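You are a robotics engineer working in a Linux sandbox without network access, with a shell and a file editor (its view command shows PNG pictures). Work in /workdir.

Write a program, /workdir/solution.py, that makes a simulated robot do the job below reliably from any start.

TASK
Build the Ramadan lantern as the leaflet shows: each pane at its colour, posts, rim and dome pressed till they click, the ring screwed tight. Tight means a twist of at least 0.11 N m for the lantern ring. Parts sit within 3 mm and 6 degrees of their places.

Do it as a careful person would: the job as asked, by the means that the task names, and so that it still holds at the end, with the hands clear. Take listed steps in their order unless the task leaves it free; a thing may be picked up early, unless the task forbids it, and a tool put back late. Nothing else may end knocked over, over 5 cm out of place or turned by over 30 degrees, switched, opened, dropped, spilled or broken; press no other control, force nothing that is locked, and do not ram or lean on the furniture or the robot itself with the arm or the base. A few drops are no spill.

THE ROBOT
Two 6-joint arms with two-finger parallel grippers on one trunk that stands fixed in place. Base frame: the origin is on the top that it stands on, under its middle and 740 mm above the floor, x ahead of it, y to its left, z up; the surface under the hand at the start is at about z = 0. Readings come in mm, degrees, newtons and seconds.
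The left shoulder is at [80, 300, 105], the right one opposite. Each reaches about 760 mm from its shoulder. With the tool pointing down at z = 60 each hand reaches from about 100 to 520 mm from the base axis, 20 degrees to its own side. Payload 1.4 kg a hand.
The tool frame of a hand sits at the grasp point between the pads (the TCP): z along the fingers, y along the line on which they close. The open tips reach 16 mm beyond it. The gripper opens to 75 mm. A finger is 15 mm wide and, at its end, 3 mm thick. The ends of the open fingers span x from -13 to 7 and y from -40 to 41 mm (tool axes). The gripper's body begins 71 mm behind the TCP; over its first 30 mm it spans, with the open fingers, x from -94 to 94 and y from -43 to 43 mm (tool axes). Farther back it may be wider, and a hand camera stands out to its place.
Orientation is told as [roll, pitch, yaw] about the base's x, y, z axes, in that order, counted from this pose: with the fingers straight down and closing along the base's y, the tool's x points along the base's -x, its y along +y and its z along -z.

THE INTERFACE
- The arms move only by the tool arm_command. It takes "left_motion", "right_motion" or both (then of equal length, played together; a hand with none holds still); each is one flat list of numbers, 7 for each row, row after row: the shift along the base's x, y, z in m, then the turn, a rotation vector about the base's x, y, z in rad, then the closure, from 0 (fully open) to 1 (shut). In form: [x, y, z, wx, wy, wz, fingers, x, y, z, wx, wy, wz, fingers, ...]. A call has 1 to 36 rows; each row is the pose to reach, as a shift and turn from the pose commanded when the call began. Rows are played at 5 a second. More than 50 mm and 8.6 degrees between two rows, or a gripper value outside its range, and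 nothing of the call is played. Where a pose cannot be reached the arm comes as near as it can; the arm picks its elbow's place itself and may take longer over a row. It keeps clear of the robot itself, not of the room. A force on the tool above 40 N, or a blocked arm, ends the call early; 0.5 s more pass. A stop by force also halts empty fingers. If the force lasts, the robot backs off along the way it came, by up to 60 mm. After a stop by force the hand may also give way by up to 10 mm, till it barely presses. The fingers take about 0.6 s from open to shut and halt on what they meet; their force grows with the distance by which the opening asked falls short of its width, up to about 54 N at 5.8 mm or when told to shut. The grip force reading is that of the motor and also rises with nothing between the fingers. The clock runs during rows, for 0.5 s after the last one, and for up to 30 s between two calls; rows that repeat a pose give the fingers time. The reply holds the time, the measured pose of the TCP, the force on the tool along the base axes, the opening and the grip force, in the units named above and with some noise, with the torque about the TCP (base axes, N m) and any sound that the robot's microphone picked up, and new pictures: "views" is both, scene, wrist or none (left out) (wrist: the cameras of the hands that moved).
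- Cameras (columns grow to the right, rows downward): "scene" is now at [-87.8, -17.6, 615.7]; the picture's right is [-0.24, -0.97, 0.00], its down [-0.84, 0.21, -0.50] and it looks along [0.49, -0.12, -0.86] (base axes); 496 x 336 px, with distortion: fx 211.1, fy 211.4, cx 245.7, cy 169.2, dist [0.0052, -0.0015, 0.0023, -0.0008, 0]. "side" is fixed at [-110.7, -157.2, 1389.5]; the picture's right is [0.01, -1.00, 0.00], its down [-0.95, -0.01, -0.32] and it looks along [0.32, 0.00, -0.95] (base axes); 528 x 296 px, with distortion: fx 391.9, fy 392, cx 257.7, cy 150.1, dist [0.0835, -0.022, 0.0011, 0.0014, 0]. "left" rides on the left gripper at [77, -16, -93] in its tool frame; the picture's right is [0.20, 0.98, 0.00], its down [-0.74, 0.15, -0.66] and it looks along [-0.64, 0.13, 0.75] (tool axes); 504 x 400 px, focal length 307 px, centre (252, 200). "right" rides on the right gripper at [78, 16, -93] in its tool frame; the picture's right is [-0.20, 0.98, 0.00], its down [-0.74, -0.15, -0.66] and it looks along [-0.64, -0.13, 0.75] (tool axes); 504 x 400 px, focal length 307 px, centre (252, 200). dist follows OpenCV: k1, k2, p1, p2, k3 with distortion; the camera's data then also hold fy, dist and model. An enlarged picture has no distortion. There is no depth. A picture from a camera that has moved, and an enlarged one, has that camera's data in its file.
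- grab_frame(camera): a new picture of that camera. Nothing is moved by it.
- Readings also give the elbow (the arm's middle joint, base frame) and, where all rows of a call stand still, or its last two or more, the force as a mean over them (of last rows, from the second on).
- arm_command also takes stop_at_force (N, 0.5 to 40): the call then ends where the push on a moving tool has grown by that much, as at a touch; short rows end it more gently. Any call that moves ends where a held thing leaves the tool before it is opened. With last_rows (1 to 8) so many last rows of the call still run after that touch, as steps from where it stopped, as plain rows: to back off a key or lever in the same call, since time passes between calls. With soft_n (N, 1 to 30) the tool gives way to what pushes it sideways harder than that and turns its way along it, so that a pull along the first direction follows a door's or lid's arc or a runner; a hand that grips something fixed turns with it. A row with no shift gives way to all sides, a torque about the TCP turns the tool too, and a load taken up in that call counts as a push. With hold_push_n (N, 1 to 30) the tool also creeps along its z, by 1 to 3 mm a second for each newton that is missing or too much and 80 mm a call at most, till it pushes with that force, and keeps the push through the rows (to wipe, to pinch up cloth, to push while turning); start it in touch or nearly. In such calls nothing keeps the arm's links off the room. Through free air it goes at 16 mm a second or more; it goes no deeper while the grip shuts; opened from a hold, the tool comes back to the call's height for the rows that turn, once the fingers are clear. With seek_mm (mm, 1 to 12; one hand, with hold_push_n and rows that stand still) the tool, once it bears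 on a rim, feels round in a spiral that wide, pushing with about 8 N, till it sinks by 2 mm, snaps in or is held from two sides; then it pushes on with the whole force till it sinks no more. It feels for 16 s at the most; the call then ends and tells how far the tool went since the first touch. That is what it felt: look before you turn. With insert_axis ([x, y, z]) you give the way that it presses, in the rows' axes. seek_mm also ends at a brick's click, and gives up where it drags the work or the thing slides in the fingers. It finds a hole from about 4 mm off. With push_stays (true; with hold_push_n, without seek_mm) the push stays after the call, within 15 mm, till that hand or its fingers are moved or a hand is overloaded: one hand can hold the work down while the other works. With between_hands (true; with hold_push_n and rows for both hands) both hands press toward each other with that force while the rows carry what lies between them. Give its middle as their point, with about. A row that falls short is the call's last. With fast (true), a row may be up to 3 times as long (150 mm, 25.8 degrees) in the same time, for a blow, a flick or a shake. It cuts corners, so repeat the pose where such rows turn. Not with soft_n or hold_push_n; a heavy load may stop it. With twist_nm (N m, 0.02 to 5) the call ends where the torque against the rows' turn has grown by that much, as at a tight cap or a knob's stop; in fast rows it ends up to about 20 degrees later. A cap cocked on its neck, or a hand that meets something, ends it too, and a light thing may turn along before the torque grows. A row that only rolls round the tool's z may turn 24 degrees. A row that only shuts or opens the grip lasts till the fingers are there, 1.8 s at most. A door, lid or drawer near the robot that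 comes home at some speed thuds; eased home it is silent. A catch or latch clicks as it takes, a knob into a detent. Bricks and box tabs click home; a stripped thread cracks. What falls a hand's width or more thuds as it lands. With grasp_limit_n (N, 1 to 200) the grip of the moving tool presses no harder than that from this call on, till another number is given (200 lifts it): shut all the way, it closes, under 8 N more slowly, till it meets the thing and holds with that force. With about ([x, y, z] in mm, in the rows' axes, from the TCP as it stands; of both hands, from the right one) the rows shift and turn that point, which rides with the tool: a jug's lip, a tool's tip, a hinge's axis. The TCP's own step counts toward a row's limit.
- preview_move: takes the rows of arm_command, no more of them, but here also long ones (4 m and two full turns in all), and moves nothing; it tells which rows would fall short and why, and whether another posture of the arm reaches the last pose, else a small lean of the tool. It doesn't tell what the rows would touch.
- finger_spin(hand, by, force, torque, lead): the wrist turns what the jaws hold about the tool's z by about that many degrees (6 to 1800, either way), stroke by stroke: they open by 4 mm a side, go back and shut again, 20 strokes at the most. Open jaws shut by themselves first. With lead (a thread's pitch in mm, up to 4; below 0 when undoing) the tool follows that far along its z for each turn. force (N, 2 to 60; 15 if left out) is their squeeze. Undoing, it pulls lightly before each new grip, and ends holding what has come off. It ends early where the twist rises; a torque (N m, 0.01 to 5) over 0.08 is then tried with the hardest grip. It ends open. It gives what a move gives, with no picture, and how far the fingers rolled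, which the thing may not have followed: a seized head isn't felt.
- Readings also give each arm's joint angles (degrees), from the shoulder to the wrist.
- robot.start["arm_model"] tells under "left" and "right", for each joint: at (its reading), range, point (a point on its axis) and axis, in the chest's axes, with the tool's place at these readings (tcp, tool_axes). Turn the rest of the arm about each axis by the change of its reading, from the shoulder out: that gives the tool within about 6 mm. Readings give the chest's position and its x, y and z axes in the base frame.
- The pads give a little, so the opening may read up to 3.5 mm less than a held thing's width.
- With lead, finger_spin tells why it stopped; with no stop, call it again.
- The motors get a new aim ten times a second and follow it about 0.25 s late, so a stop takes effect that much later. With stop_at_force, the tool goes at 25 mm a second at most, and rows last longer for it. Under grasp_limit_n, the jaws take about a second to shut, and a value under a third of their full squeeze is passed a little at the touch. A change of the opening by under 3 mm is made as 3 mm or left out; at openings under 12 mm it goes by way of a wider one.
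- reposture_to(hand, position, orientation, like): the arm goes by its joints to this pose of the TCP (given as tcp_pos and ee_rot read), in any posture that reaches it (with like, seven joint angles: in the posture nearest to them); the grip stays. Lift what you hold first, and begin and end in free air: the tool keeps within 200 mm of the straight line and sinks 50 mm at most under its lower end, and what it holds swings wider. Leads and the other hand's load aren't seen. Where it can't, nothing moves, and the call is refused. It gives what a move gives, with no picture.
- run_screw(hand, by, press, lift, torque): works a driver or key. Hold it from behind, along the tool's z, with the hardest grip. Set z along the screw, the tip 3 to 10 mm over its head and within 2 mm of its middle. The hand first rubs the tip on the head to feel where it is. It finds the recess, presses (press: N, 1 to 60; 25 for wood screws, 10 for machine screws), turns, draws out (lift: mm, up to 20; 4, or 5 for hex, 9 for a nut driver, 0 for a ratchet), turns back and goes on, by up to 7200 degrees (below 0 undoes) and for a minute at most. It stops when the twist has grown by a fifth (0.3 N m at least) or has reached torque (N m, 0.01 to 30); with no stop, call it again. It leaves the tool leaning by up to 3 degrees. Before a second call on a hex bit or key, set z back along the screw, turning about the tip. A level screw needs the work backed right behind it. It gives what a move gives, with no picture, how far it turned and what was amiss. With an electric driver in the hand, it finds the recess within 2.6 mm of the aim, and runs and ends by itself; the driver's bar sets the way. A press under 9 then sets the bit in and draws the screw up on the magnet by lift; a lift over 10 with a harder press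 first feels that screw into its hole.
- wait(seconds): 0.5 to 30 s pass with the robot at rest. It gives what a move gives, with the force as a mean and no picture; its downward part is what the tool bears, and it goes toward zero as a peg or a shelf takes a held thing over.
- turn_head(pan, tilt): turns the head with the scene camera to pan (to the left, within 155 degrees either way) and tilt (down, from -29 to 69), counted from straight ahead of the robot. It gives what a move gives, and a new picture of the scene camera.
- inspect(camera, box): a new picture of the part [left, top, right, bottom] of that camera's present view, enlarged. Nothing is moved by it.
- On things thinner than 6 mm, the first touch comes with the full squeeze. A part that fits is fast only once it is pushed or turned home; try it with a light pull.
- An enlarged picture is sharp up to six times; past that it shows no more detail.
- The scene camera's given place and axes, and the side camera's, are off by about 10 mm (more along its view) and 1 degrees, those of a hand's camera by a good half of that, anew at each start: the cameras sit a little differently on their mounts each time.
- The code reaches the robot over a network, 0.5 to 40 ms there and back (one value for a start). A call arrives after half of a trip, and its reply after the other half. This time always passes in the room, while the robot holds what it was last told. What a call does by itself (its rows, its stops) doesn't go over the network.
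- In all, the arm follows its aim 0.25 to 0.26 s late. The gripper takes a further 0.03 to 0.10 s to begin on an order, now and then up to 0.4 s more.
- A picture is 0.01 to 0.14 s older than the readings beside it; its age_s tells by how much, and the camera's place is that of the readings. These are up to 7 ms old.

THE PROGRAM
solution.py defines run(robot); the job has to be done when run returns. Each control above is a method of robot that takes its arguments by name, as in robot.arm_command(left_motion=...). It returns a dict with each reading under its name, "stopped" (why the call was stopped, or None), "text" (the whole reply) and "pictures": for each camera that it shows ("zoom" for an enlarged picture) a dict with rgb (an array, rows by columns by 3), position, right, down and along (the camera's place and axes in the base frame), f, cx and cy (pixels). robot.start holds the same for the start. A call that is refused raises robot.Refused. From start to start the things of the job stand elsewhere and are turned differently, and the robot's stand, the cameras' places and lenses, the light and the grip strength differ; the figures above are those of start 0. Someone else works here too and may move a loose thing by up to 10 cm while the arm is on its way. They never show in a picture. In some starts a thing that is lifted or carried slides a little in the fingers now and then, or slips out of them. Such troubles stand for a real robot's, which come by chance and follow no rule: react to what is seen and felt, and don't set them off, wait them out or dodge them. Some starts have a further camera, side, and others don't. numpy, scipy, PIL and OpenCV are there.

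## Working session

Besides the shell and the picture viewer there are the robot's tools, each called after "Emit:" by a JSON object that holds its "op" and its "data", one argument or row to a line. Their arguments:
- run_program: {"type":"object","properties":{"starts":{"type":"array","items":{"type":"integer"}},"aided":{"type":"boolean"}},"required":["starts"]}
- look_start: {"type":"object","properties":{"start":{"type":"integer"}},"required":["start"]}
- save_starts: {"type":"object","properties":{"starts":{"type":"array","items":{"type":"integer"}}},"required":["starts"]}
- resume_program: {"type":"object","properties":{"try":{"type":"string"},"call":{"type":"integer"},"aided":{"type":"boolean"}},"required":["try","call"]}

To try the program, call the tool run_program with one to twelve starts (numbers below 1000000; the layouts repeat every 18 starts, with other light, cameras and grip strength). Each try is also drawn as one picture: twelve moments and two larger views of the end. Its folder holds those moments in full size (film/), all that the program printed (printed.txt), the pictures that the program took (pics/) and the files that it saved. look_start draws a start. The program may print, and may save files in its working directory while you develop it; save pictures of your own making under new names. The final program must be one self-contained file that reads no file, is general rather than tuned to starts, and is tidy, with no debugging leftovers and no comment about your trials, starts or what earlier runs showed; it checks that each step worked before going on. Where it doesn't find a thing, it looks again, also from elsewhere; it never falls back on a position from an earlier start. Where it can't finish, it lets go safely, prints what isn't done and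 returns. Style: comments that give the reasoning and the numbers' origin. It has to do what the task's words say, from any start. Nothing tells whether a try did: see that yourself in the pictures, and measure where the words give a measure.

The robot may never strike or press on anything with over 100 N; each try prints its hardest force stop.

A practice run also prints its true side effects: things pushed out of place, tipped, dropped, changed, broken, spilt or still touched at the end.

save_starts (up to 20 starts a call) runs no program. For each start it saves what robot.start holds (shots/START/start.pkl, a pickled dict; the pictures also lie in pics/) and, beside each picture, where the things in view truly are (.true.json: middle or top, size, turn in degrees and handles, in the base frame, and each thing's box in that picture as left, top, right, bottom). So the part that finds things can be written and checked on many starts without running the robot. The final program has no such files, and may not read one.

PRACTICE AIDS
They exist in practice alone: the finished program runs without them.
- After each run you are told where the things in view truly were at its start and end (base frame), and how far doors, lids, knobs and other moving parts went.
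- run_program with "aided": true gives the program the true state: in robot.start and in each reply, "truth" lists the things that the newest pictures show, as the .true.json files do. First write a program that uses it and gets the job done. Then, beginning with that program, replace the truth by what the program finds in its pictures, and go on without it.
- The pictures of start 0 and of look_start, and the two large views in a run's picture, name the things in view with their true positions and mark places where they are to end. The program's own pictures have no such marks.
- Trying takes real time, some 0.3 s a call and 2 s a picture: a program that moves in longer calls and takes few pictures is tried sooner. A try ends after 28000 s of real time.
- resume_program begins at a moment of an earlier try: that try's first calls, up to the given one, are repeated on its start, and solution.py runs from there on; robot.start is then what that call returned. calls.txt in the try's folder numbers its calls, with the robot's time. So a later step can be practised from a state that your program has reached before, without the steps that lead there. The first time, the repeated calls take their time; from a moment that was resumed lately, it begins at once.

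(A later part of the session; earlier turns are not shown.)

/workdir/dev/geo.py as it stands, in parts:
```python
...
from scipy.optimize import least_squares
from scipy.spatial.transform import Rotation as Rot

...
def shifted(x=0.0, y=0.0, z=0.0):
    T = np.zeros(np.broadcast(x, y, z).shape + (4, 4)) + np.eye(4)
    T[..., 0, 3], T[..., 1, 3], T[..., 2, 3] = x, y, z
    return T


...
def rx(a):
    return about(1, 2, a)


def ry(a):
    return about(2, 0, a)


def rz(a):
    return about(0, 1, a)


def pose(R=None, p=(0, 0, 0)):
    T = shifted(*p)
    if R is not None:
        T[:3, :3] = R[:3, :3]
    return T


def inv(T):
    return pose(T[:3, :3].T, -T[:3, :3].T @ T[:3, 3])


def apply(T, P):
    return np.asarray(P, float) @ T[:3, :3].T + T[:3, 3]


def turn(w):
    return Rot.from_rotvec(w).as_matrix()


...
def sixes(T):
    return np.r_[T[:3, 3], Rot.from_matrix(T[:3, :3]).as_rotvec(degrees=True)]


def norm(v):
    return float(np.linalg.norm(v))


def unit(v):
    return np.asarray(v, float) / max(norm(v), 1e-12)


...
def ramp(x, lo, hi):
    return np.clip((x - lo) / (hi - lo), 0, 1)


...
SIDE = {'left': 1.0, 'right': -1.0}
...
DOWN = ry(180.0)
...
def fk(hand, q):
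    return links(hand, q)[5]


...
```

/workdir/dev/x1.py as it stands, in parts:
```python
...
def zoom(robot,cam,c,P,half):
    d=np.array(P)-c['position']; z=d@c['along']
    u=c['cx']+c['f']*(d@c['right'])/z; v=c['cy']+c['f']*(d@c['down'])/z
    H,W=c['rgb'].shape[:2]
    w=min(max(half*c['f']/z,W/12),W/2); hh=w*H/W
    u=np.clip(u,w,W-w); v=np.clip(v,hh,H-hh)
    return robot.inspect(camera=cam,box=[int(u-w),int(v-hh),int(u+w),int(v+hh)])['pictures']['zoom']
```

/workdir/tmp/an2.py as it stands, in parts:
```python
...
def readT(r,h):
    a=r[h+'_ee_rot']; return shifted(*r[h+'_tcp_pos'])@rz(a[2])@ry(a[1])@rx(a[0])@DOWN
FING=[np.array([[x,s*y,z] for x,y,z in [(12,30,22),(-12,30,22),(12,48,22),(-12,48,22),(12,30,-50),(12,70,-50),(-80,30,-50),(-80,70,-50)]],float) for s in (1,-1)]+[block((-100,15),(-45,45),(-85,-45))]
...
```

View /workdir/tmp/a.png

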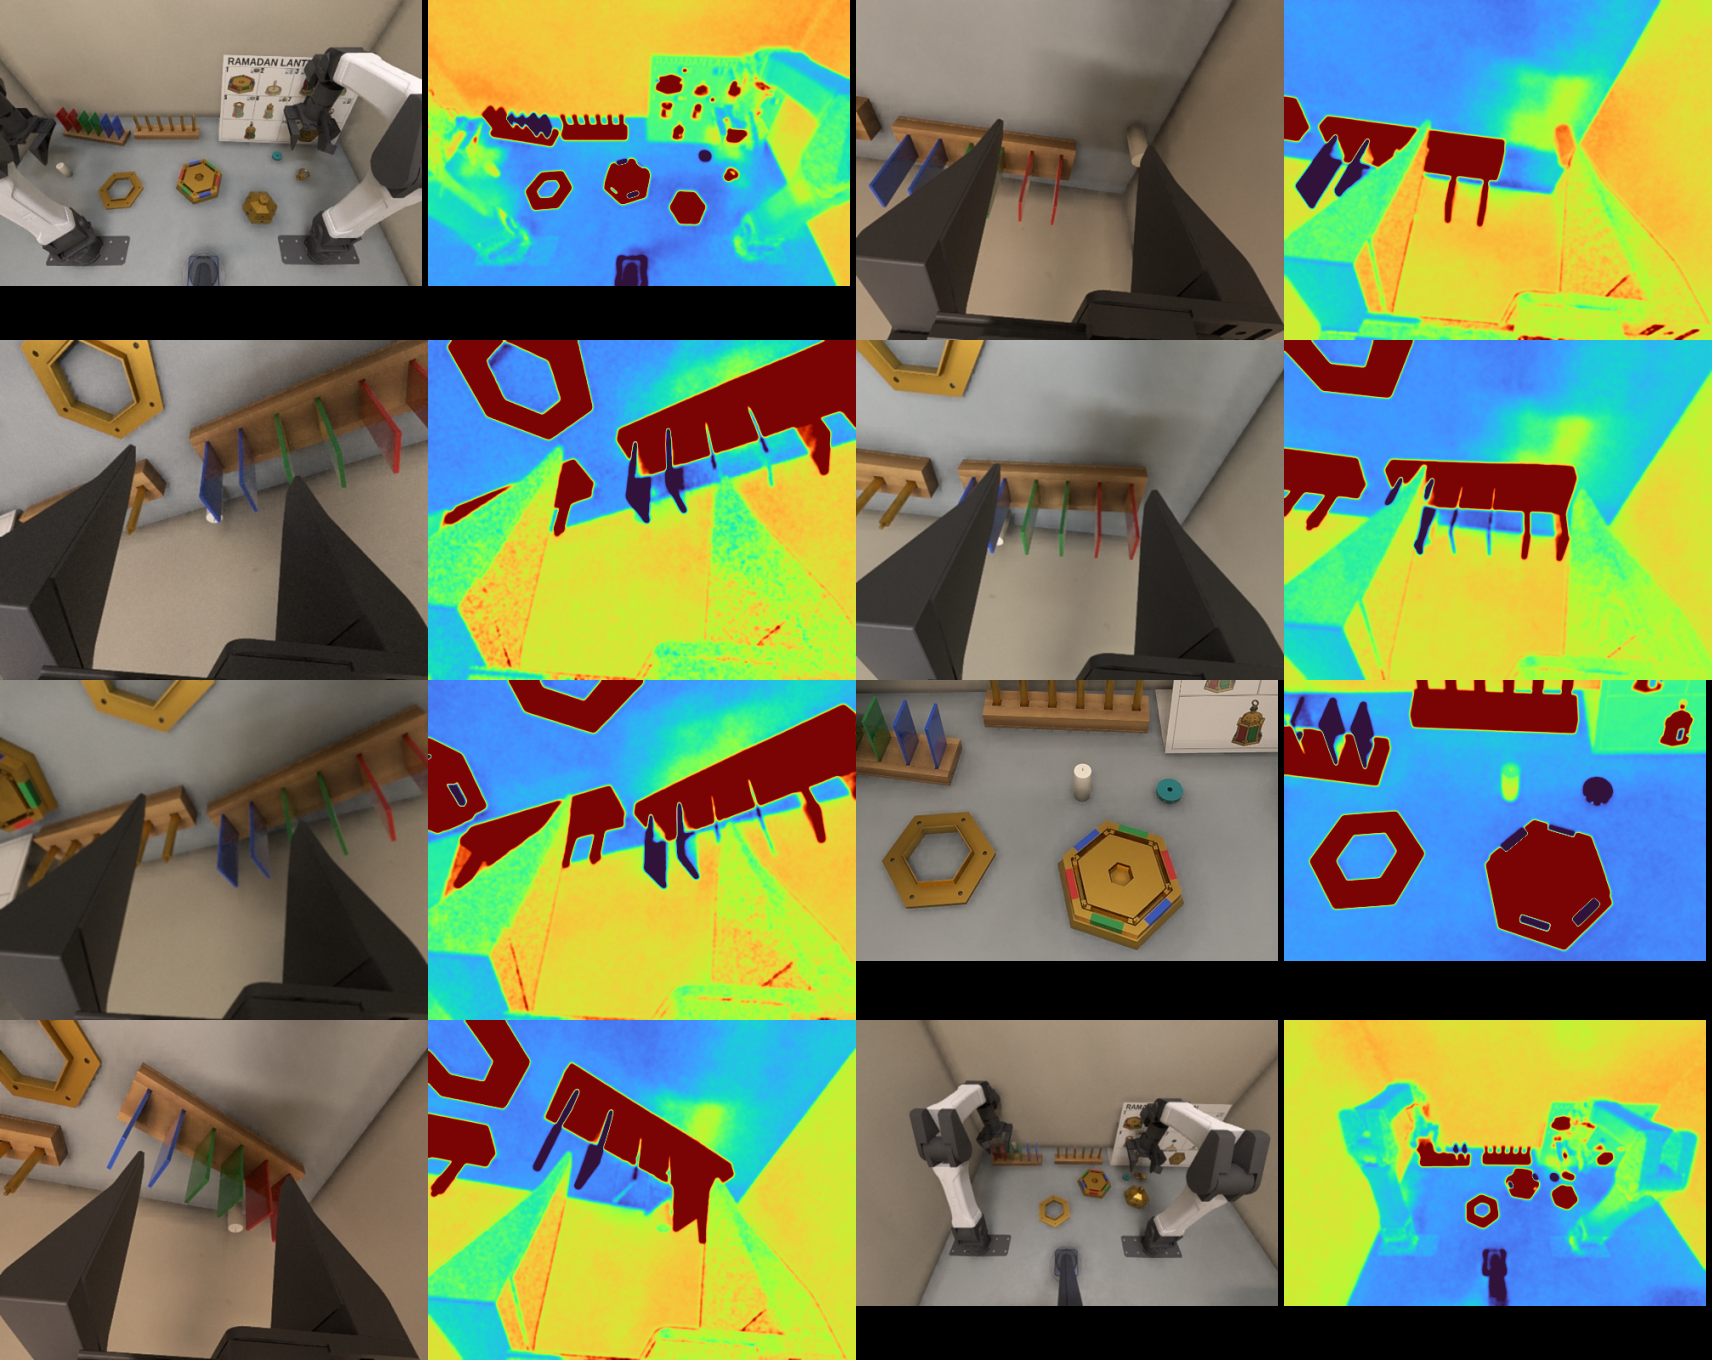

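```bash
cd /workdir
cat > dev/see.py <<'E'
# ---------------------------------------------------------------- shapes

def circle(r, z, n=36, phase=0.0):
    a = np.radians(np.arange(n) * 360.0 / n + phase)
    return np.stack([r * np.cos(a), r * np.sin(a), np.full(n, float(z))], 1)


def lathe(profile, n=36):
    return np.vstack([circle(r, z, n) for r, z in profile])


def block(x, y, z):
    return np.array([[a, b, c] for a in x for b in y for c in z], float)


class Piece:
    """A convex lump of one colour or, given a normal, a flat patch on a lump's surface."""

    def __init__(self, colour, points, normal=None):
        self.colour, self.points, self.normal = colour, np.asarray(points, float), normal
        self.faces = None

    def placed(self, T):
        return Piece(self.colour, apply(T, self.points), None if self.normal is None else T[:3, :3] @ self.normal)

    def hides(self, eye, points, grow):
        """Whether the lump, grown by so many mm, lies between the eye and each of the points."""
        if self.faces is None:
            self.faces = np.unique(ConvexHull(self.points).equations.round(5), axis=0)
        height = self.faces[:, :3] @ eye + self.faces[:, 3] - grow
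        rate = (points - eye) @ self.faces[:, :3].T
        t = -height / np.where(rate == 0, 1e-9, rate)
        enter = np.where(rate < 0, t, 0).max(1)
        return enter < np.minimum(np.where(rate >= 0, t, 1).min(1), 1)


def hidden(eye, points, blockers, grow=1.0):
    """Which of the points this eye cannot see for the blockers, a list of (pieces, pose)."""
    out = np.zeros(len(points), bool)
    for pieces, T in blockers:
        back = inv(T)
        origin, local = apply(back, eye), apply(back, points)
        for q in pieces:
            if q.normal is None:
                out |= q.hides(origin, local, grow)
    return out


# ---------------------------------------------------------------- pictures

def pale(u, v):
    return ramp(-np.abs(u - 0.08), -0.26, -0.17) * ramp(-np.abs(v - 0.1), -0.36, -0.25)


# How much a pixel looks like each material, from u = ln(R/G), v = ln(G/B) and l = ln(brightness), all
# counted from the table's own grey. Brass has u 0.3 and v 0.9, wood 0.3 and 0.45; wax and the walls
# are only 0.2 warmer (u + v) than the table, and the leaflet's paper 0.12.
MATERIALS = {
    'gold': lambda u, v, l: ramp(v + 0.4 * u, 0.38, 0.78) * ramp(u, -0.35, -0.1) * ramp(v - u, -0.5, -0.1),
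    'brass': lambda u, v, l: ramp(v - 0.5 * u, 0.3, 0.55) * ramp(u, -0.35, -0.1),
    'wood': lambda u, v, l: ramp(u + v, 0.25, 0.6) * ramp(u, 0.05, 0.15) * ramp(-np.abs(v - u - 0.15), -0.6, -0.3),
    'red': lambda u, v, l: ramp(u - 0.6 * v, 0.1, 0.7),
    'green': lambda u, v, l: ramp(-u, -0.02, 0.5) * ramp(v, 0.05, 0.3),
    'blue': lambda u, v, l: ramp(-v - 0.4 * u, 0.12, 0.7),
    'teal': lambda u, v, l: ramp(-u, 0.15, 0.5) * ramp(v, -0.5, -0.3) * ramp(-v, -0.45, -0.25),
    'wax': lambda u, v, l: ramp(u + v, -0.03, 0.2) * pale(u, v) * ramp(l, -1.1, -0.7),
    'white': lambda u, v, l: ramp(l, -0.3, 0.7) * pale(u, v),
    'paper': lambda u, v, l: ramp(u + v + 0.15 * l, 0.0, 0.16) * pale(u, v) * ramp(l, -0.8, -0.4),
    'dark': lambda u, v, l: ramp(-l, -0.1, 1.1) * ramp(-np.abs(u) - np.abs(v), -0.8, -0.5),
}
TABLE_SPOTS = block(np.arange(80, 420, 10), np.arange(-400, 400, 10), (0,))


class View:
    """One picture with its camera; T is that camera's pose, and the arms in it are its blockers."""

    def __init__(self, pic, T, blockers=(), grey=(0.04, 0.05, 4.9)):
        self.place(T)
        self.blockers = list(blockers)
        self.f, self.c = float(pic['f']), np.array([pic['cx'], pic['cy']], float)
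        self.rgb = cv2.GaussianBlur(np.asarray(pic['rgb'], np.float32), (0, 0), 0.8)
        self.h, self.w = self.rgb.shape[:2]
        logs = np.log(self.rgb + 3.0)
        uvl = np.dstack([logs[..., 0] - logs[..., 1], logs[..., 1] - logs[..., 2], logs.mean(2)])
        spots = self.project(TABLE_SPOTS)
        spots = spots[self.inside(spots)]
        seen = sample(uvl, spots) if len(spots) else np.zeros((0, 3))
        seen = seen[(np.abs(seen[:, :2] - 0.05).max(1) < 0.17) & (seen[:, 2] > 4.35)]
        self.grey = np.median(seen, 0) if len(seen) > 40 else np.array(grey)
        self.uvl = (uvl - self.grey).astype(np.float16)
        self.maps = {}

    def place(self, T):
        self.T, self.o, self.R = T, T[:3, 3], T[:3, :3]

    def map(self, colour):
        if colour not in self.maps:
            self.maps[colour] = MATERIALS[colour](*np.moveaxis(self.uvl.astype(np.float32), 2, 0)).astype(np.float32)
        return self.maps[colour]

    def project(self, P):
        d = (np.asarray(P, float) - self.o) @ self.R
        return self.c + self.f * d[..., :2] / np.maximum(d[..., 2:], 1.0)

    def depth(self, P):
        return (np.asarray(P, float) - self.o) @ self.R[:, 2]

    def inside(self, uv, border=2):
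        return (uv[..., 0] > border) & (uv[..., 0] < self.w - 1 - border) & \
               (uv[..., 1] > border) & (uv[..., 1] < self.h - 1 - border)

    def mask(self, clouds, grow=0):
        """Where the convex hulls of these point clouds lie in the picture."""
        m = np.zeros((self.h, self.w), np.uint8)
        for P in clouds:
            P = P[self.depth(P) > 5]
            if len(P) > 2:
                hull = cv2.convexHull(np.clip(self.project(P), -2e4, 2e4).astype(np.float32))
                cv2.fillConvexPoly(m, np.round(hull * 8).astype(np.int32), 1, shift=3)
        if grow >= 1:
            k = 2 * int(grow) + 1
            m = cv2.dilate(m, cv2.getStructuringElement(cv2.MORPH_ELLIPSE, (k, k)))
        return m


def sample(image, uv):
    flat = np.asarray(uv, np.float32).reshape(-1, 2)
    grid = np.resize(flat, (len(flat) // 512 + 1, 512, 2))     # remap takes no side over 32767
    out = cv2.remap(image, grid[..., 0], grid[..., 1], cv2.INTER_LINEAR, borderMode=cv2.BORDER_REPLICATE)
    return out.reshape((-1,) + image.shape[2:])[:len(flat)].reshape(np.shape(uv)[:-1] + image.shape[2:])


def outline(view, model, T, blockers=(), spacing=5.0):
    """Points (in the part's frame) on the borders of the model's colours as this view sees them.

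    Returns the points, their outward normals in the picture and their colours."""
    eye = apply(inv(T), view.o)
    pieces = [q for q in model if q.normal is None or q.normal @ unit(eye - q.points.mean(0)) > 0.1]
    world = [apply(T, q.points) for q in pieces]
    own = {c: view.mask([P for q, P in zip(pieces, world) if q.colour == c]) for c in {q.colour for q in pieces}}
    patches = view.mask([P for q, P in zip(pieces, world) if q.normal is not None], 3)
    points, normals, colours = [np.zeros((0, 3))], [np.zeros((0, 2))], []
    for q, P in zip(pieces, world):
        depth = view.depth(P)
        if q.colour is None or depth.min() < 8:
            continue
        uv = view.project(P)
        ring = cv2.convexHull(uv.astype(np.float32), returnPoints=False).ravel()
        nxt = np.roll(ring, -1)
        side = uv[nxt] - uv[ring]
        length = np.maximum(np.linalg.norm(side, axis=1), 1e-9)
        ends = np.cumsum(length)
        step = np.clip(ends[-1] / 24, 2.0, max(spacing, ends[-1] / 2000))
        s = np.arange(step / 2, ends[-1], step)
        k = np.searchsorted(ends, s)
        a = 1 - (ends[k] - s) / length[k]
        i, j = ring[k], nxt[k]
        b = (a * depth[i] / (a * depth[i] + (1 - a) * depth[j]))[:, None]
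        at = uv[i] + a[:, None] * side[k]
        n = np.stack([side[k, 1], -side[k, 0]], 1) / length[k, None]
        n *= np.sign(np.sum(n * (at - uv.mean(0)), 1))[:, None]
        keep = view.inside(at, 5)
        at, n, spots = at[keep], n[keep], ((1 - b) * q.points[i] + b * q.points[j])[keep]
        px, out = np.round(at).astype(int), np.round(at + 2.5 * n).astype(int)
        keep = own[q.colour][out[:, 1], out[:, 0]] == 0
        if q.normal is None:
            keep &= patches[px[:, 1], px[:, 0]] == 0
        points.append(spots[keep])
        normals.append(n[keep])
        colours += [q.colour] * int(keep.sum())
    points = np.vstack(points)
    keep = ~hidden(view.o, apply(T, points[:, :3]), view.blockers + list(blockers))
    keep &= ~hidden(eye, points[:, :3], [(model, np.eye(4))], -0.6)
    return points[keep], np.vstack(normals)[keep], np.array(colours, object)[keep]


def find_edges(view, uv, n, colours, reach):
    """Along each normal, how far off the material really ends (px), and how clearly (0 to 1)."""
    reach = int(math.ceil(reach))
    s = np.arange(-reach - 3, reach + 4)
    along = np.stack([-n[:, 1], n[:, 0]], 1)
    grid = uv[:, None, None] + s[None, :, None, None] * n[:, None, None] \
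        + np.array([-1.5, 0, 1.5])[None, None, :, None] * along[:, None, None]
    m = np.zeros(grid.shape[:2], np.float32)
    for c in set(colours):
        m[colours == c] = sample(view.map(c), grid[colours == c]).mean(2)
    step = (m[:, :-6] + m[:, 1:-5] + m[:, 2:-4] - m[:, 4:-2] - m[:, 5:-1] - m[:, 6:]) / 3
    step[~view.inside(grid[:, 3:-3, 1], 3)] = 0
    best = np.argmax(step * (1 - 0.4 * (s[3:-3] / reach) ** 2), 1)
    clear = step[np.arange(len(uv)), best]
    off = s[3:-3][best].astype(float)
    # The fine place comes from the plain colours, where blur is symmetric.
    t = np.arange(-4, 4.5, 0.5)
    for _ in range(2):
        rgb = sample(view.rgb, uv[:, None] + (off[:, None] + t)[..., None] * n[:, None])
        a, b = rgb[:, :3].mean(1), rgb[:, -3:].mean(1)
        share = np.einsum('ijk,ik->ij', rgb[:, 3:-3] - b[:, None], a - b) / (np.sum((a - b) ** 2, 1)[:, None] + 1e-3)
        off += np.clip(0.5 * (np.clip(share, 0, 1) - 0.5).sum(1), -1.0, 1.0)
    return off, clear


def best_shift(view, uv, n, colours, radius, blur):
    """The shift of the whole outline (px) at which most of it lies on its material's border."""
    step = max(1.0, blur / 1.5, radius / 30)
    g = np.arange(-radius, radius + step, step)
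    shifts = np.stack(np.meshgrid(g, g), -1).reshape(-1, 2)
    score = np.zeros(len(shifts))
    every = max(1, len(uv) // 150)
    uv, n, colours = uv[::every], n[::every], colours[::every]
    for c in set(colours):
        m = cv2.GaussianBlur(view.map(c), (0, 0), blur / 1.5)
        at, d = uv[colours == c][:, None] + shifts, blur * n[colours == c][:, None]
        score += np.clip(sample(m, at - d) - sample(m, at + d), 0, 1).sum(0)
    score *= 1 - 0.25 * np.sum(shifts ** 2, 1) / radius ** 2
    return shifts[np.argmax(score)]


class Fit:
    """A fitted pose, the share and number of outline points that lie on true edges, and its covariance."""

    def __init__(self, T, share, count, cov):
        self.T, self.share, self.count, self.cov = T, share, count, cov

    def good(self, share=0.5, count=25):
        return self.share >= share and self.count >= count


def fit(views, model, guess, shift=10.0, tilt=3.0, search=0.0, pivot=(0, 0, 0), blockers=(), reach=3.0):
    """Move the model from its guessed pose until its outline lies on the edges in the views.

    shift (mm) and tilt (degrees) tell how far the guess may be off, along and about the part's own
    axes at the pivot; search (mm) is how far to look for it as a whole, reach (mm) for each edge."""
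    pivot = np.array(pivot, float)
    sigma = np.concatenate([np.broadcast_to(shift, 3), np.radians(np.broadcast_to(tilt, 3))])
    middle = np.vstack([q.points for q in model]).mean(0)
    scale = [v.f / max(v.depth(apply(guess, middle)), 60.0) for v in views]

    def posed(x):
        R = turn(x[3:])
        return guess @ pose(R, x[:3] + pivot - R @ pivot)

    def solve(x, data, width):
        for _ in range(4):
            H, g = np.diag(sigma ** -2.0), -x / sigma ** 2
            T = posed(x)
            for view, spots, n, target, weight, k in data:
                P = apply(T, spots)
                d = (P - view.o) @ view.R
                r = np.sum((target - view.project(P)) * n, 1)
                dP = view.f / d[:, 2:] * (np.c_[n, -np.sum(n * d[:, :2], 1) / d[:, 2]] @ view.R.T) @ guess[:3, :3]
                J = np.c_[dP, np.cross((spots - pivot) @ turn(x[3:]).T, dP)]
                # Neighbouring points share their errors, so each counts as if it were good to 1.5 px only.
                w = weight / (1 + (r / max(0.6, width * k)) ** 2) ** 2 / 1.5 ** 2
                H, g = H + J.T @ (J * w[:, None]), g + J.T @ (w * r)
            dx = np.linalg.solve(H, g)
            x = np.r_[x[:3] + dx[:3], Rot.from_matrix(turn(dx[3:]) @ turn(x[3:])).as_rotvec()]
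        return x, H

    x, H = np.zeros(6), np.diag(sigma ** -2.0)
    if search:
        view, k = views[0], scale[0]
        spots, n, colours = outline(view, model, guess, blockers)
        if len(spots) > 5:
            uv = view.project(apply(guess, spots))
            move = best_shift(view, uv, n, colours, search * k, max(1.5, 0.6 * reach * k))
            x, H = solve(x, [(view, spots, n, uv + move, 0.2, k)], 1e3)
    share, count = 0.0, 0
    for part in (1.0, 1.0, 0.6, 0.35, 0.2, 0.0):
        T, data, total, count = posed(x), [], 0, 0
        for view, k in zip(views, scale):
            spots, n, colours = outline(view, model, T, blockers)
            if len(spots):
                uv = view.project(apply(T, spots))
                off, clear = find_edges(view, uv, n, colours, max(3.0, reach * part * k))
                data.append((view, spots, n, uv + off[:, None] * n, ramp(clear, 0.1, 0.35), k))
                total += len(spots)
                count += int(np.sum((clear > 0.17) & (np.abs(off) < max(1.2, 0.4 * k))))
        x, H = solve(x, data, max(0.7 * reach * part, 0.25))
        share = count / max(total, 1)
    return Fit(posed(x), share, count, np.linalg.inv(H))


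E
sed -i 's/^from scipy.spatial.transform/from scipy.spatial import ConvexHull\nfrom scipy.spatial.transform/' dev/geo.py
cat > dev/dv.py <<'E'
# offline helpers
import json, pickle, glob, sys, os, time
for _f in ('geo','see','parts'): exec(compile(open(f'/workdir/dev/{_f}.py').read(),_f,'exec'))
np.set_printoptions(precision=2,suppress=True,linewidth=170)
def camT(p): return pose(Rot.from_matrix(np.array([p['right'],p['down'],p['along']],float).T).as_matrix(),p['position'])
def mkview(p,blockers=()):
    v=View(p,camT(p),blockers); v.raw=p['rgb']; return v
def load(f,blockers=()):
    f=f[:-4] if f.endswith('.png') else f
    p=json.load(open(f+'.json')); p['rgb']=cv2.imread(f+'.png')[:,:,::-1]; return mkview(p,blockers)
def draw(v,items,blockers=(),gain=1.3,sc=1):
    im=np.clip(getattr(v,'raw',v.rgb)[:,:,::-1]*gain,0,255).astype(np.uint8).copy()
    if sc!=1: im=cv2.resize(im,None,fx=sc,fy=sc,interpolation=cv2.INTER_CUBIC)
    for model,T in items:
        X,n,c=outline(v,model,T,blockers)
        if not len(X): continue
        uv=v.project(apply(T,X)); off,cl=find_edges(v,uv,n,c,3); kk=v.f/max(60,np.median(v.depth(apply(T,X))))
        for p,o,k in zip(uv,off,cl):
            cv2.circle(im,tuple(np.round(((p+0.5)*sc-0.5)*8).astype(int)),6,(0,255,0) if k>0.17 and abs(o)<max(1.2,.4*kk) else (255,0,255),-1,cv2.LINE_AA,3)
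    return im
def mont(ims,cols,out='/workdir/tmp/a.png'):
    H=max(i.shape[0] for i in ims); W=max(i.shape[1] for i in ims); rows=(len(ims)+cols-1)//cols
    M=np.zeros((rows*H,cols*W,3),np.uint8)
    for k,i in enumerate(ims): M[k//cols*H:k//cols*H+i.shape[0],k%cols*W:k%cols*W+i.shape[1]]=i
    cv2.imwrite(out,M)
def show(T): return np.r_[T[:3,3],Rot.from_matrix(T[:3,:3]).as_euler('xyz',degrees=True)]
def readT(r,h):
    a=r[h+'_ee_rot']; return shifted(*r[h+'_tcp_pos'])@rz(a[2])@ry(a[1])@rx(a[0])@DOWN
def dims(maker,d,items,free,bias=False,it=4,width=0.6):
    """items: dict(T, obs=[(view,args,blockers)], sig); joint fit of the named dims and all poses"""
    src=open('/workdir/dev/see.py').read(); i=src.index('def outline'); j=src.index('def find_edges')
    src=src[i:j].replace('def outline','def outline2').replace('q.points[i]','q.ext[i]').replace('q.points[j]','q.ext[j]').replace('np.zeros((0, 3))','np.zeros((0,NX))')
    ns=dict(globals()); ns['NX']=3+3*len(free); exec(src,ns); d=dict(d); bi=0.0
    for item in items: item.setdefault('T0',item['T'])
    for rnd in range(it):
        m=len(free)+1; H=np.eye(m)*0.05; g=np.zeros(m); H[-1,-1]=0.05 if bias else 1e9; back=[]; rs=[]; cache={}
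        for item in items:
            T=item['T']; S=item.get('sig',(15,5)); As=[];Bs=[];ws=[];os_=[]
            for v,args,bl in item['obs']:
                if args not in cache:
                    M=maker(d,*args); Ms=[maker({**d,k:d[k]+0.01},*args) for k in free]
                    for n,q in enumerate(M): q.ext=np.hstack([q.points]+[(mm[n].points-q.points)/0.01 for mm in Ms])
                    cache[args]=M
                k=v.f/v.depth(T[:3,3])
                E,n,c=ns['outline2'](v,cache[args],T,bl,3.0)
                if len(E)<5: continue
                Xp=E[:,:3]; P=apply(T,Xp); uv=v.project(P); off,cl=find_edges(v,uv,n,c,max(3,k*width*2)); off=off-bi
                dd=(P-v.o)@v.R; dP=v.f/dd[:,2:]*(np.c_[n,-np.sum(n*dd[:,:2],1)/dd[:,2]]@v.R.T)@T[:3,:3]
                As.append(np.c_[dP,np.cross(Xp,dP)]); Bs.append(np.c_[np.einsum('nkj,nj->nk',E[:,3:].reshape(len(E),-1,3),dP),np.ones(len(E))])
                ws.append(ramp(cl,0.12,0.4)/(1+(off/max(0.8,width*k))**2)**2); os_.append(off); rs.append(off[cl>0.3])
            if not As: back.append(None); continue
            A=np.vstack(As);Bm=np.vstack(Bs);w=np.concatenate(ws);off=np.concatenate(os_)
            s=np.r_[np.broadcast_to(S[0],3),np.radians(np.broadcast_to(S[1],3))]; x0=sixes(inv(item['T0'])@T); x0[3:]=np.radians(x0[3:])
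            AA=np.linalg.inv(A.T@(A*w[:,None])+np.diag(s**-2.)); AB=A.T@(Bm*w[:,None]); Ar=A.T@(w*off)-x0/s**2
            H+=Bm.T@(Bm*w[:,None])-AB.T@AA@AB; g+=Bm.T@(w*off)-AB.T@AA@Ar; back.append((AA,AB,Ar))
        dx=np.linalg.solve(H,g)
        for k,e in zip(free,dx): d[k]+=e
        bi+=dx[-1]
        for item,b in zip(items,back):
            if b: x=b[0]@(b[2]-b[1]@dx); item['T']=item['T']@pose(turn(x[3:]),x[:3])
    print({k:round(float(d[k]),2) for k in free},'bias %.2f'%bi,'mad %.2f'%np.median(np.abs(np.concatenate(rs))),'sd',np.sqrt(np.diag(np.linalg.inv(H)))[:-1])
    return d
E
cat > tmp/an8.py <<'E'
exec(open('dev/dv.py').read())
def fm(d,w):
    out=[]
    for s in (1,-1):
        P=[(d['xa'],0,d['zt']),(d['xa'],d['t0'],d['zt']),(d['xb'],0,d['zt']),(d['xb'],d['t0'],d['zt']),(d['xc'],0,-3),(d['xc'],d['t1'],-3),(d['xd'],0,-3),(d['xd'],d['t2'],-3)]
        out.append(Piece('dark',[(x,s*(y+w/2+d['g']),z) for x,y,z in P]))
    return out
UP=[Piece(None,block((-100,14),(-80,80),(-60,-2.0)))]
d=dict(xa=7,zt=16,t0=2.2,xb=-5,xc=7,t1=6,xd=-24,t2=5,g=0)
items=[]
for st in (3,4,7,10,12,13,15,17):
    log=pickle.load(open(f'runs/014_start{st}/log.pkl','rb'))
    for h in SIDE:
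        E=[e for e in log if e['tag']=='fing' and e['cam']==h]
        T=fk(h,E[0]['q'][h]); C=inv(T)@camT(E[0]['pic']); obs=[]
        for e in E:
            v=mkview(e['pic']); v.place(C); obs.append((v,(e['width'][h],),[]))
        def hide(G): return [(UP,G)]
        G=np.eye(4)
        for r,s in ((4,14),(3,0),(2,0)): f=fit([obs[0][0]],fm(d,75),G,6,0.5,s,reach=r,blockers=hide(G)); G=f.T
        print(st,h,sixes(G),round(f.share,2),f.count,obs[1][1])
        items.append(dict(T=G,T0=np.eye(4),obs=[(v,a,hide(G)) for v,a,_ in obs],sig=(6,0.5)))
d=dims(fm,d,items,['t0','xb','xc','t1','xd','g'],it=6)
ims=[]
for it in items:
    print(sixes(it['T']))
    for v,a,b in it['obs']: ims.append(draw(v,[(fm(d,*a),it['T'])],b,gain=1.7))
mont(ims[:8],4)
E
python3 tmp/an8.py
```

```text
3 left [-2.28  0.02 -1.53 -0.01 -0.    0.01] 0.0 0 (18.5,)
3 right [ 3.36  0.63  1.89  0.01  0.   -0.01] 0.21 3 (18.3,)
4 left [-0.17  2.94  2.96  0.04 -0.04 -0.16] 0.67 10 (18.6,)
4 right [ 1.26  3.15  2.26 -0.04  0.    0.07] 0.94 16 (19.0,)
7 left [ 3.46 -0.86 -3.07 -0.01  0.02  0.05] 0.47 8 (18.8,)
7 right [ 1.85 -7.76  5.37  0.11  0.05 -0.06] 0.93 13 (19.2,)
10 left [ 2.78  2.6  -4.25  0.35 -0.03 -0.58] 0.82 14 (18.7,)
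10 right [ 0.  0.  0. -0. -0. -0.] 0.0 0 (18.9,)
12 left [ 6.87  3.2  -3.26  0.23  0.05 -0.33] 0.86 12 (18.8,)
12 right [ 1.92  3.09  0.47  0.    0.   -0.01] 0.12 2 (19.1,)
13 left [-1.7  -1.11 12.21  0.1   0.03 -0.04] 0.5 6 (18.5,)
13 right [-3.1  -0.75  2.25  0.29 -0.04 -0.44] 0.83 15 (18.9,)
15 left [ 0.  0.  0. -0. -0.  0.] 0.0 0 (18.9,)
15 right [ 8.77 -0.59 -5.2  -0.02  0.12  0.07] 0.88 14 (19.2,)
17 left [-1.67 -5.65  7.56 -0.17 -0.01  0.21] 0.93 13 (18.7,)
17 right [-2.83 -3.66  1.68  0.32 -0.04 -0.43] 0.88 15 (18.5,)
{'t0': 2.74, 'xb': -5.0, 'xc': 5.28, 't1': 7.53, 'xd': -24.0, 'g': -0.03} bias 0.00 mad 0.49 sd [0.03 4.47 0.61 0.37 4.47 0.02]
[-1.79  0.35 -1.   -0.76  0.07 -0.01]
[-1.39  2.23 11.2  -0.54  0.    0.95]
[-0.61  2.96  3.04 -0.26 -0.05 -0.3 ]
[ 0.89  3.21  2.45 -0.04 -0.07  0.15]
[ 4.87 -0.02 -3.21  1.31  0.08 -0.24]
[ 1.22 -7.93  6.1  -0.13  0.11 -0.15]
[ 2.49  2.41 -4.3  -0.07 -0.03 -0.62]
[0. 0. 0. 0. 0. 0.]
[ 6.4   3.46 -2.9   0.41 -0.05 -0.27]
[ 1.28  0.    0.81  0.01  0.   -0.02]
[-2.77 -1.77 14.32 -0.63  0.04 -1.  ]
[-3.65 -0.88  2.48  0.36 -0.05 -0.41]
[ 0.41  0.6   0.11 -0.1   0.07  0.03]
[ 8.31 -0.71 -5.16 -0.03  0.14 -0.03]
[-2.23 -5.41  7.94 -0.12 -0.02  0.35]
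[-3.72 -3.71  2.66  0.64  0.04 -0.22]
```

View /workdir/tmp/a.png

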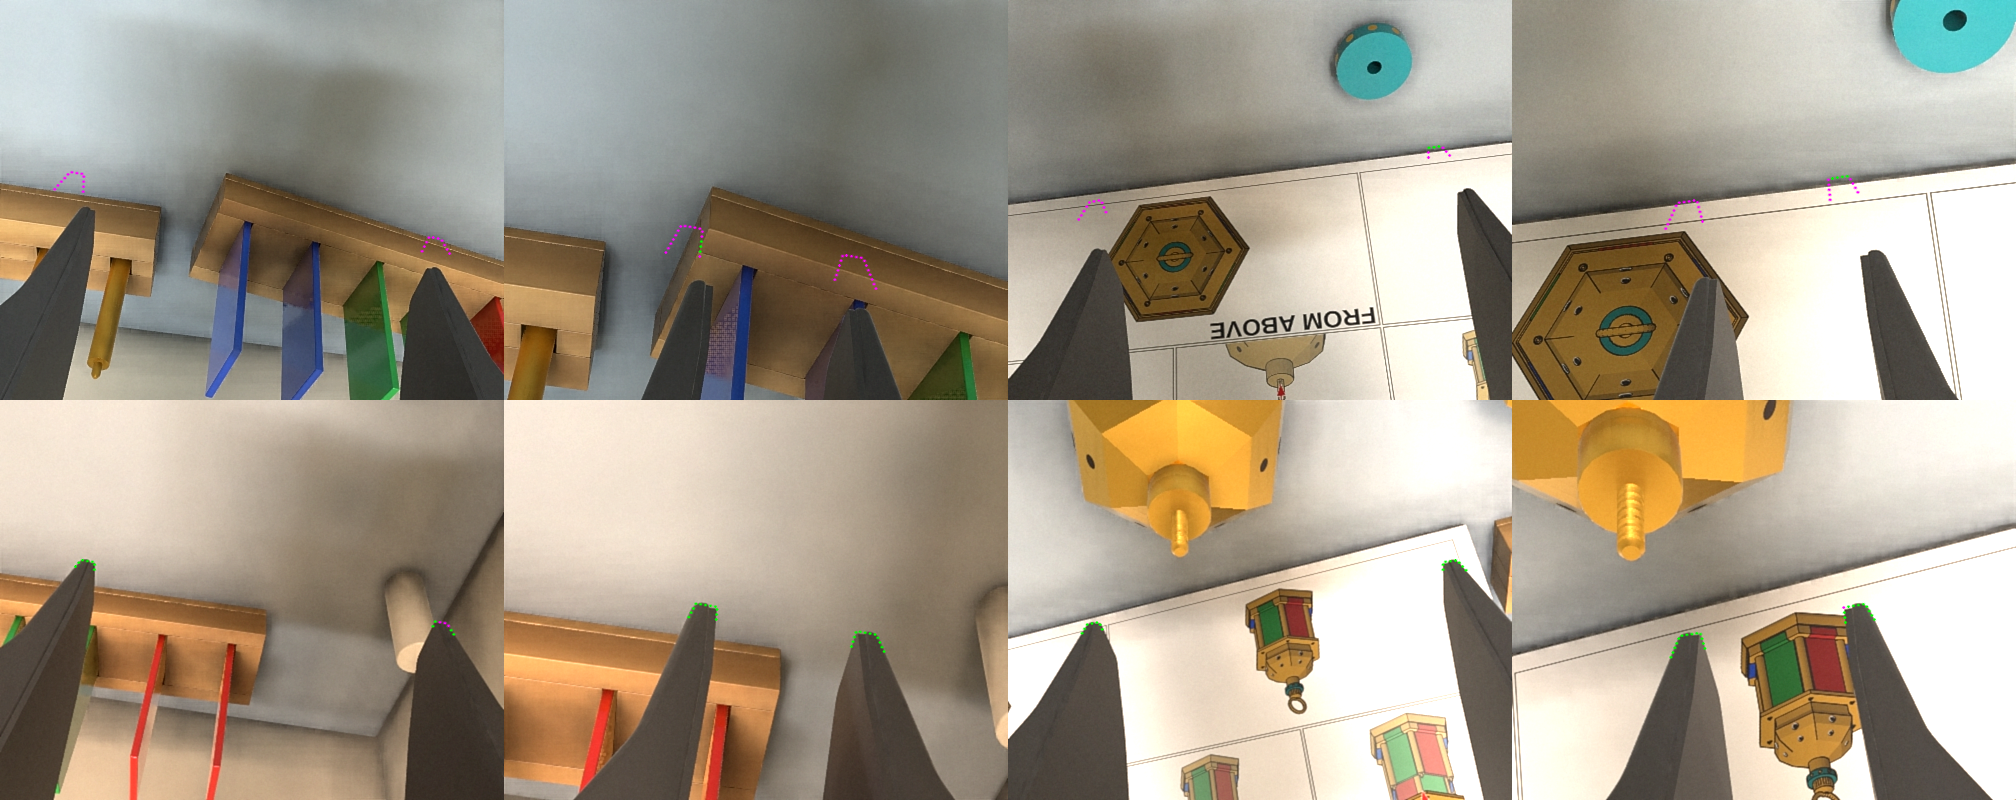

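```bash
cd /workdir && python3 - <<'E'
s=open('dev/see.py').read()
s=s.replace('''    """A convex lump of one colour or, given a normal, a flat patch on a lump's surface."""

    def __init__(self, colour, points, normal=None):
        self.colour, self.points, self.normal = colour, np.asarray(points, float), normal
        self.faces = None

    def placed(self, T):
        return Piece(self.colour, apply(T, self.points), None if self.normal is None else T[:3, :3] @ self.normal)
''','''    """A convex lump of one colour or, given a normal, a flat patch on a lump's surface.

    A rough piece covers what lies behind it, but its outline is not good enough to measure by."""

    def __init__(self, colour, points, normal=None, rough=False):
        self.colour, self.points, self.normal, self.rough = colour, np.asarray(points, float), normal, rough
        self.faces = None

    def placed(self, T):
        normal = None if self.normal is None else T[:3, :3] @ self.normal
        return Piece(self.colour, apply(T, self.points), normal, self.rough)
''').replace("if q.colour is None or depth.min() < 8:","if q.rough or depth.min() < 8:")
open('dev/see.py','w').write(s)
E
cat > tmp/an8.py <<'E'
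exec(open('dev/dv.py').read())
def fm(d,w):
    out=[]
    for s in (1,-1):
        A=[(7,0,16),(7,d['t0'],16),(d['xb'],0,16),(d['xb'],2,16)]
        B=[(7,0,d['z1']),(7,d['t1'],d['z1']),(d['xd'],0,-3),(d['xd'],2,-3)]
        C=[(7,d['i2'],-30),(7,d['t2'],-30),(d['xe'],d['i2'],-30),(d['xe'],3,-30)]
        D=[(7,d['i2'],-55),(7,d['t2']+16,-55),(d['xe']-30,d['i2'],-55),(d['xe']-30,3,-55)]
        for P,rough in ((A+B,False),(B+C,False),(C+D,True)): out.append(Piece('dark',[(x,s*(y+w/2+d['g']),z) for x,y,z in P],rough=rough))
    return out
d=dict(t0=2.5,xb=-5,z1=-3,t1=7,xd=-22,t2=20,xe=-50,i2=0.5,g=0)
items=[]
for st in (3,4,7,10,12,13,15,17):
    log=pickle.load(open(f'runs/014_start{st}/log.pkl','rb'))
    for h in SIDE:
        E=[e for e in log if e['tag']=='fing' and e['cam']==h]
        T=fk(h,E[0]['q'][h]); C=inv(T)@camT(E[0]['pic']); obs=[]
        for e in E:
            v=mkview(e['pic']); v.place(C); obs.append((v,(e['width'][h],),[]))
        G=np.eye(4)
        for r,s in ((5,16),(3,0),(2,0)): f=fit([obs[0][0]],fm(d,75),G,6,0.3,s,reach=r); G=f.T
        items.append(dict(T=G,T0=np.eye(4),obs=obs,sig=(6,0.2)))
d=dims(fm,d,items,['t0','xb','z1','t1','xd','t2','xe','i2','g'],it=4,width=1.5)
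d=dims(fm,d,items,['t0','xb','z1','t1','xd','t2','xe','i2','g'],it=4,width=0.5)
ims=[]
for it in items:
    G=np.eye(4)
    for r,s in ((5,16),(3,0)): f=fit([it['obs'][0][0]],fm(d,75),G,6,0.5,s,reach=r); G=f.T
    print(sixes(it['T']),sixes(inv(it['T'])@G),round(f.share,2))
    for v,a,b in it['obs']: ims.append(draw(v,[(fm(d,*a),it['T'])],b,gain=1.7))
mont(ims[:8],4)
E
python3 tmp/an8.py
```

```text
{'t0': 2.84, 'xb': -4.79, 'z1': -7.05, 't1': 6.68, 'xd': -20.62, 't2': 14.08, 'xe': -45.72, 'i2': 2.34, 'g': 0.09} bias 0.00 mad 0.58 sd [0.01 0.05 0.05 0.01 0.05 0.03 0.37 0.04 0.  ]
{'t0': 2.79, 'xb': -4.63, 'z1': -7.73, 't1': 6.85, 'xd': -20.59, 't2': 13.96, 'xe': -45.97, 'i2': 2.37, 'g': 0.1} bias 0.00 mad 0.45 sd [0.01 0.05 0.06 0.01 0.06 0.03 0.4  0.04 0.01]
[-9.77  3.14 -1.17 -0.64 -0.28 -0.06] [ 0.17  0.13 -0.17  0.26  0.15  0.28] 0.97
[-4.3   5.25 -3.04 -0.12 -0.14  0.44] [ 0.05 -0.08  0.02 -0.12  0.08 -0.15] 0.96
[-0.92  2.82  3.72 -1.01 -0.11 -0.65] [ 0.06  0.21 -0.06  0.67 -0.15  0.46] 0.96
[ 0.65  3.24  3.02  0.04 -0.2   0.21] [ 0.02 -0.15  0.02 -0.36 -0.04 -0.26] 0.98
[10.09 -0.96 -3.69 -0.86 -0.28 -0.14] [ 0.09  0.18 -0.06  0.59 -0.    0.22] 0.92
[ 0.92 -7.93  6.7   0.08  0.11 -0.18] [ 0.09 -0.02 -0.06 -0.13 -0.16  0.01] 0.96
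[ 2.21  2.32 -3.74 -0.47  0.09 -0.74] [ 0.06  0.2  -0.12  0.56 -0.    0.35] 0.93
[-3.37  4.72 -7.25  0.06 -0.59  0.15] [ 0.04 -0.09  0.02 -0.15  0.17 -0.16] 0.96
[ 6.1   3.5  -2.21  0.29  0.01 -0.17] [-0.03 -0.02 -0.04  0.12  0.2  -0.02] 0.94
[-7.25 -3.94 -1.56  1.1  -0.17 -0.39] [ 0.11 -0.1  -0.   -0.15  0.35 -0.26] 0.97
[ 8.72  2.8  -5.93 -0.46  0.7   0.21] [-0.01  0.04  0.01  0.17 -0.24  0.1 ] 1.0
[-3.92 -0.82  3.01  0.59  0.   -0.29] [ 0.06 -0.12  0.08 -0.15 -0.1  -0.27] 0.98
[-5.99  2.69  0.81 -0.12  0.04 -0.17] [-0.02  0.03 -0.03  0.09 -0.28  0.1 ] 0.99
[ 8.07 -0.6  -4.53  0.33  0.01  0.12] [ 0.14 -0.1  -0.07 -0.26 -0.08 -0.16] 0.97
[-2.55 -5.49  8.66 -0.43 -0.44  0.22] [ 0.05  0.09 -0.04  0.38  0.11  0.16] 0.94
[-3.88 -3.66  2.98  0.72  0.03 -0.  ] [ 0.19 -0.16 -0.05 -0.15 -0.24 -0.32] 0.99
```

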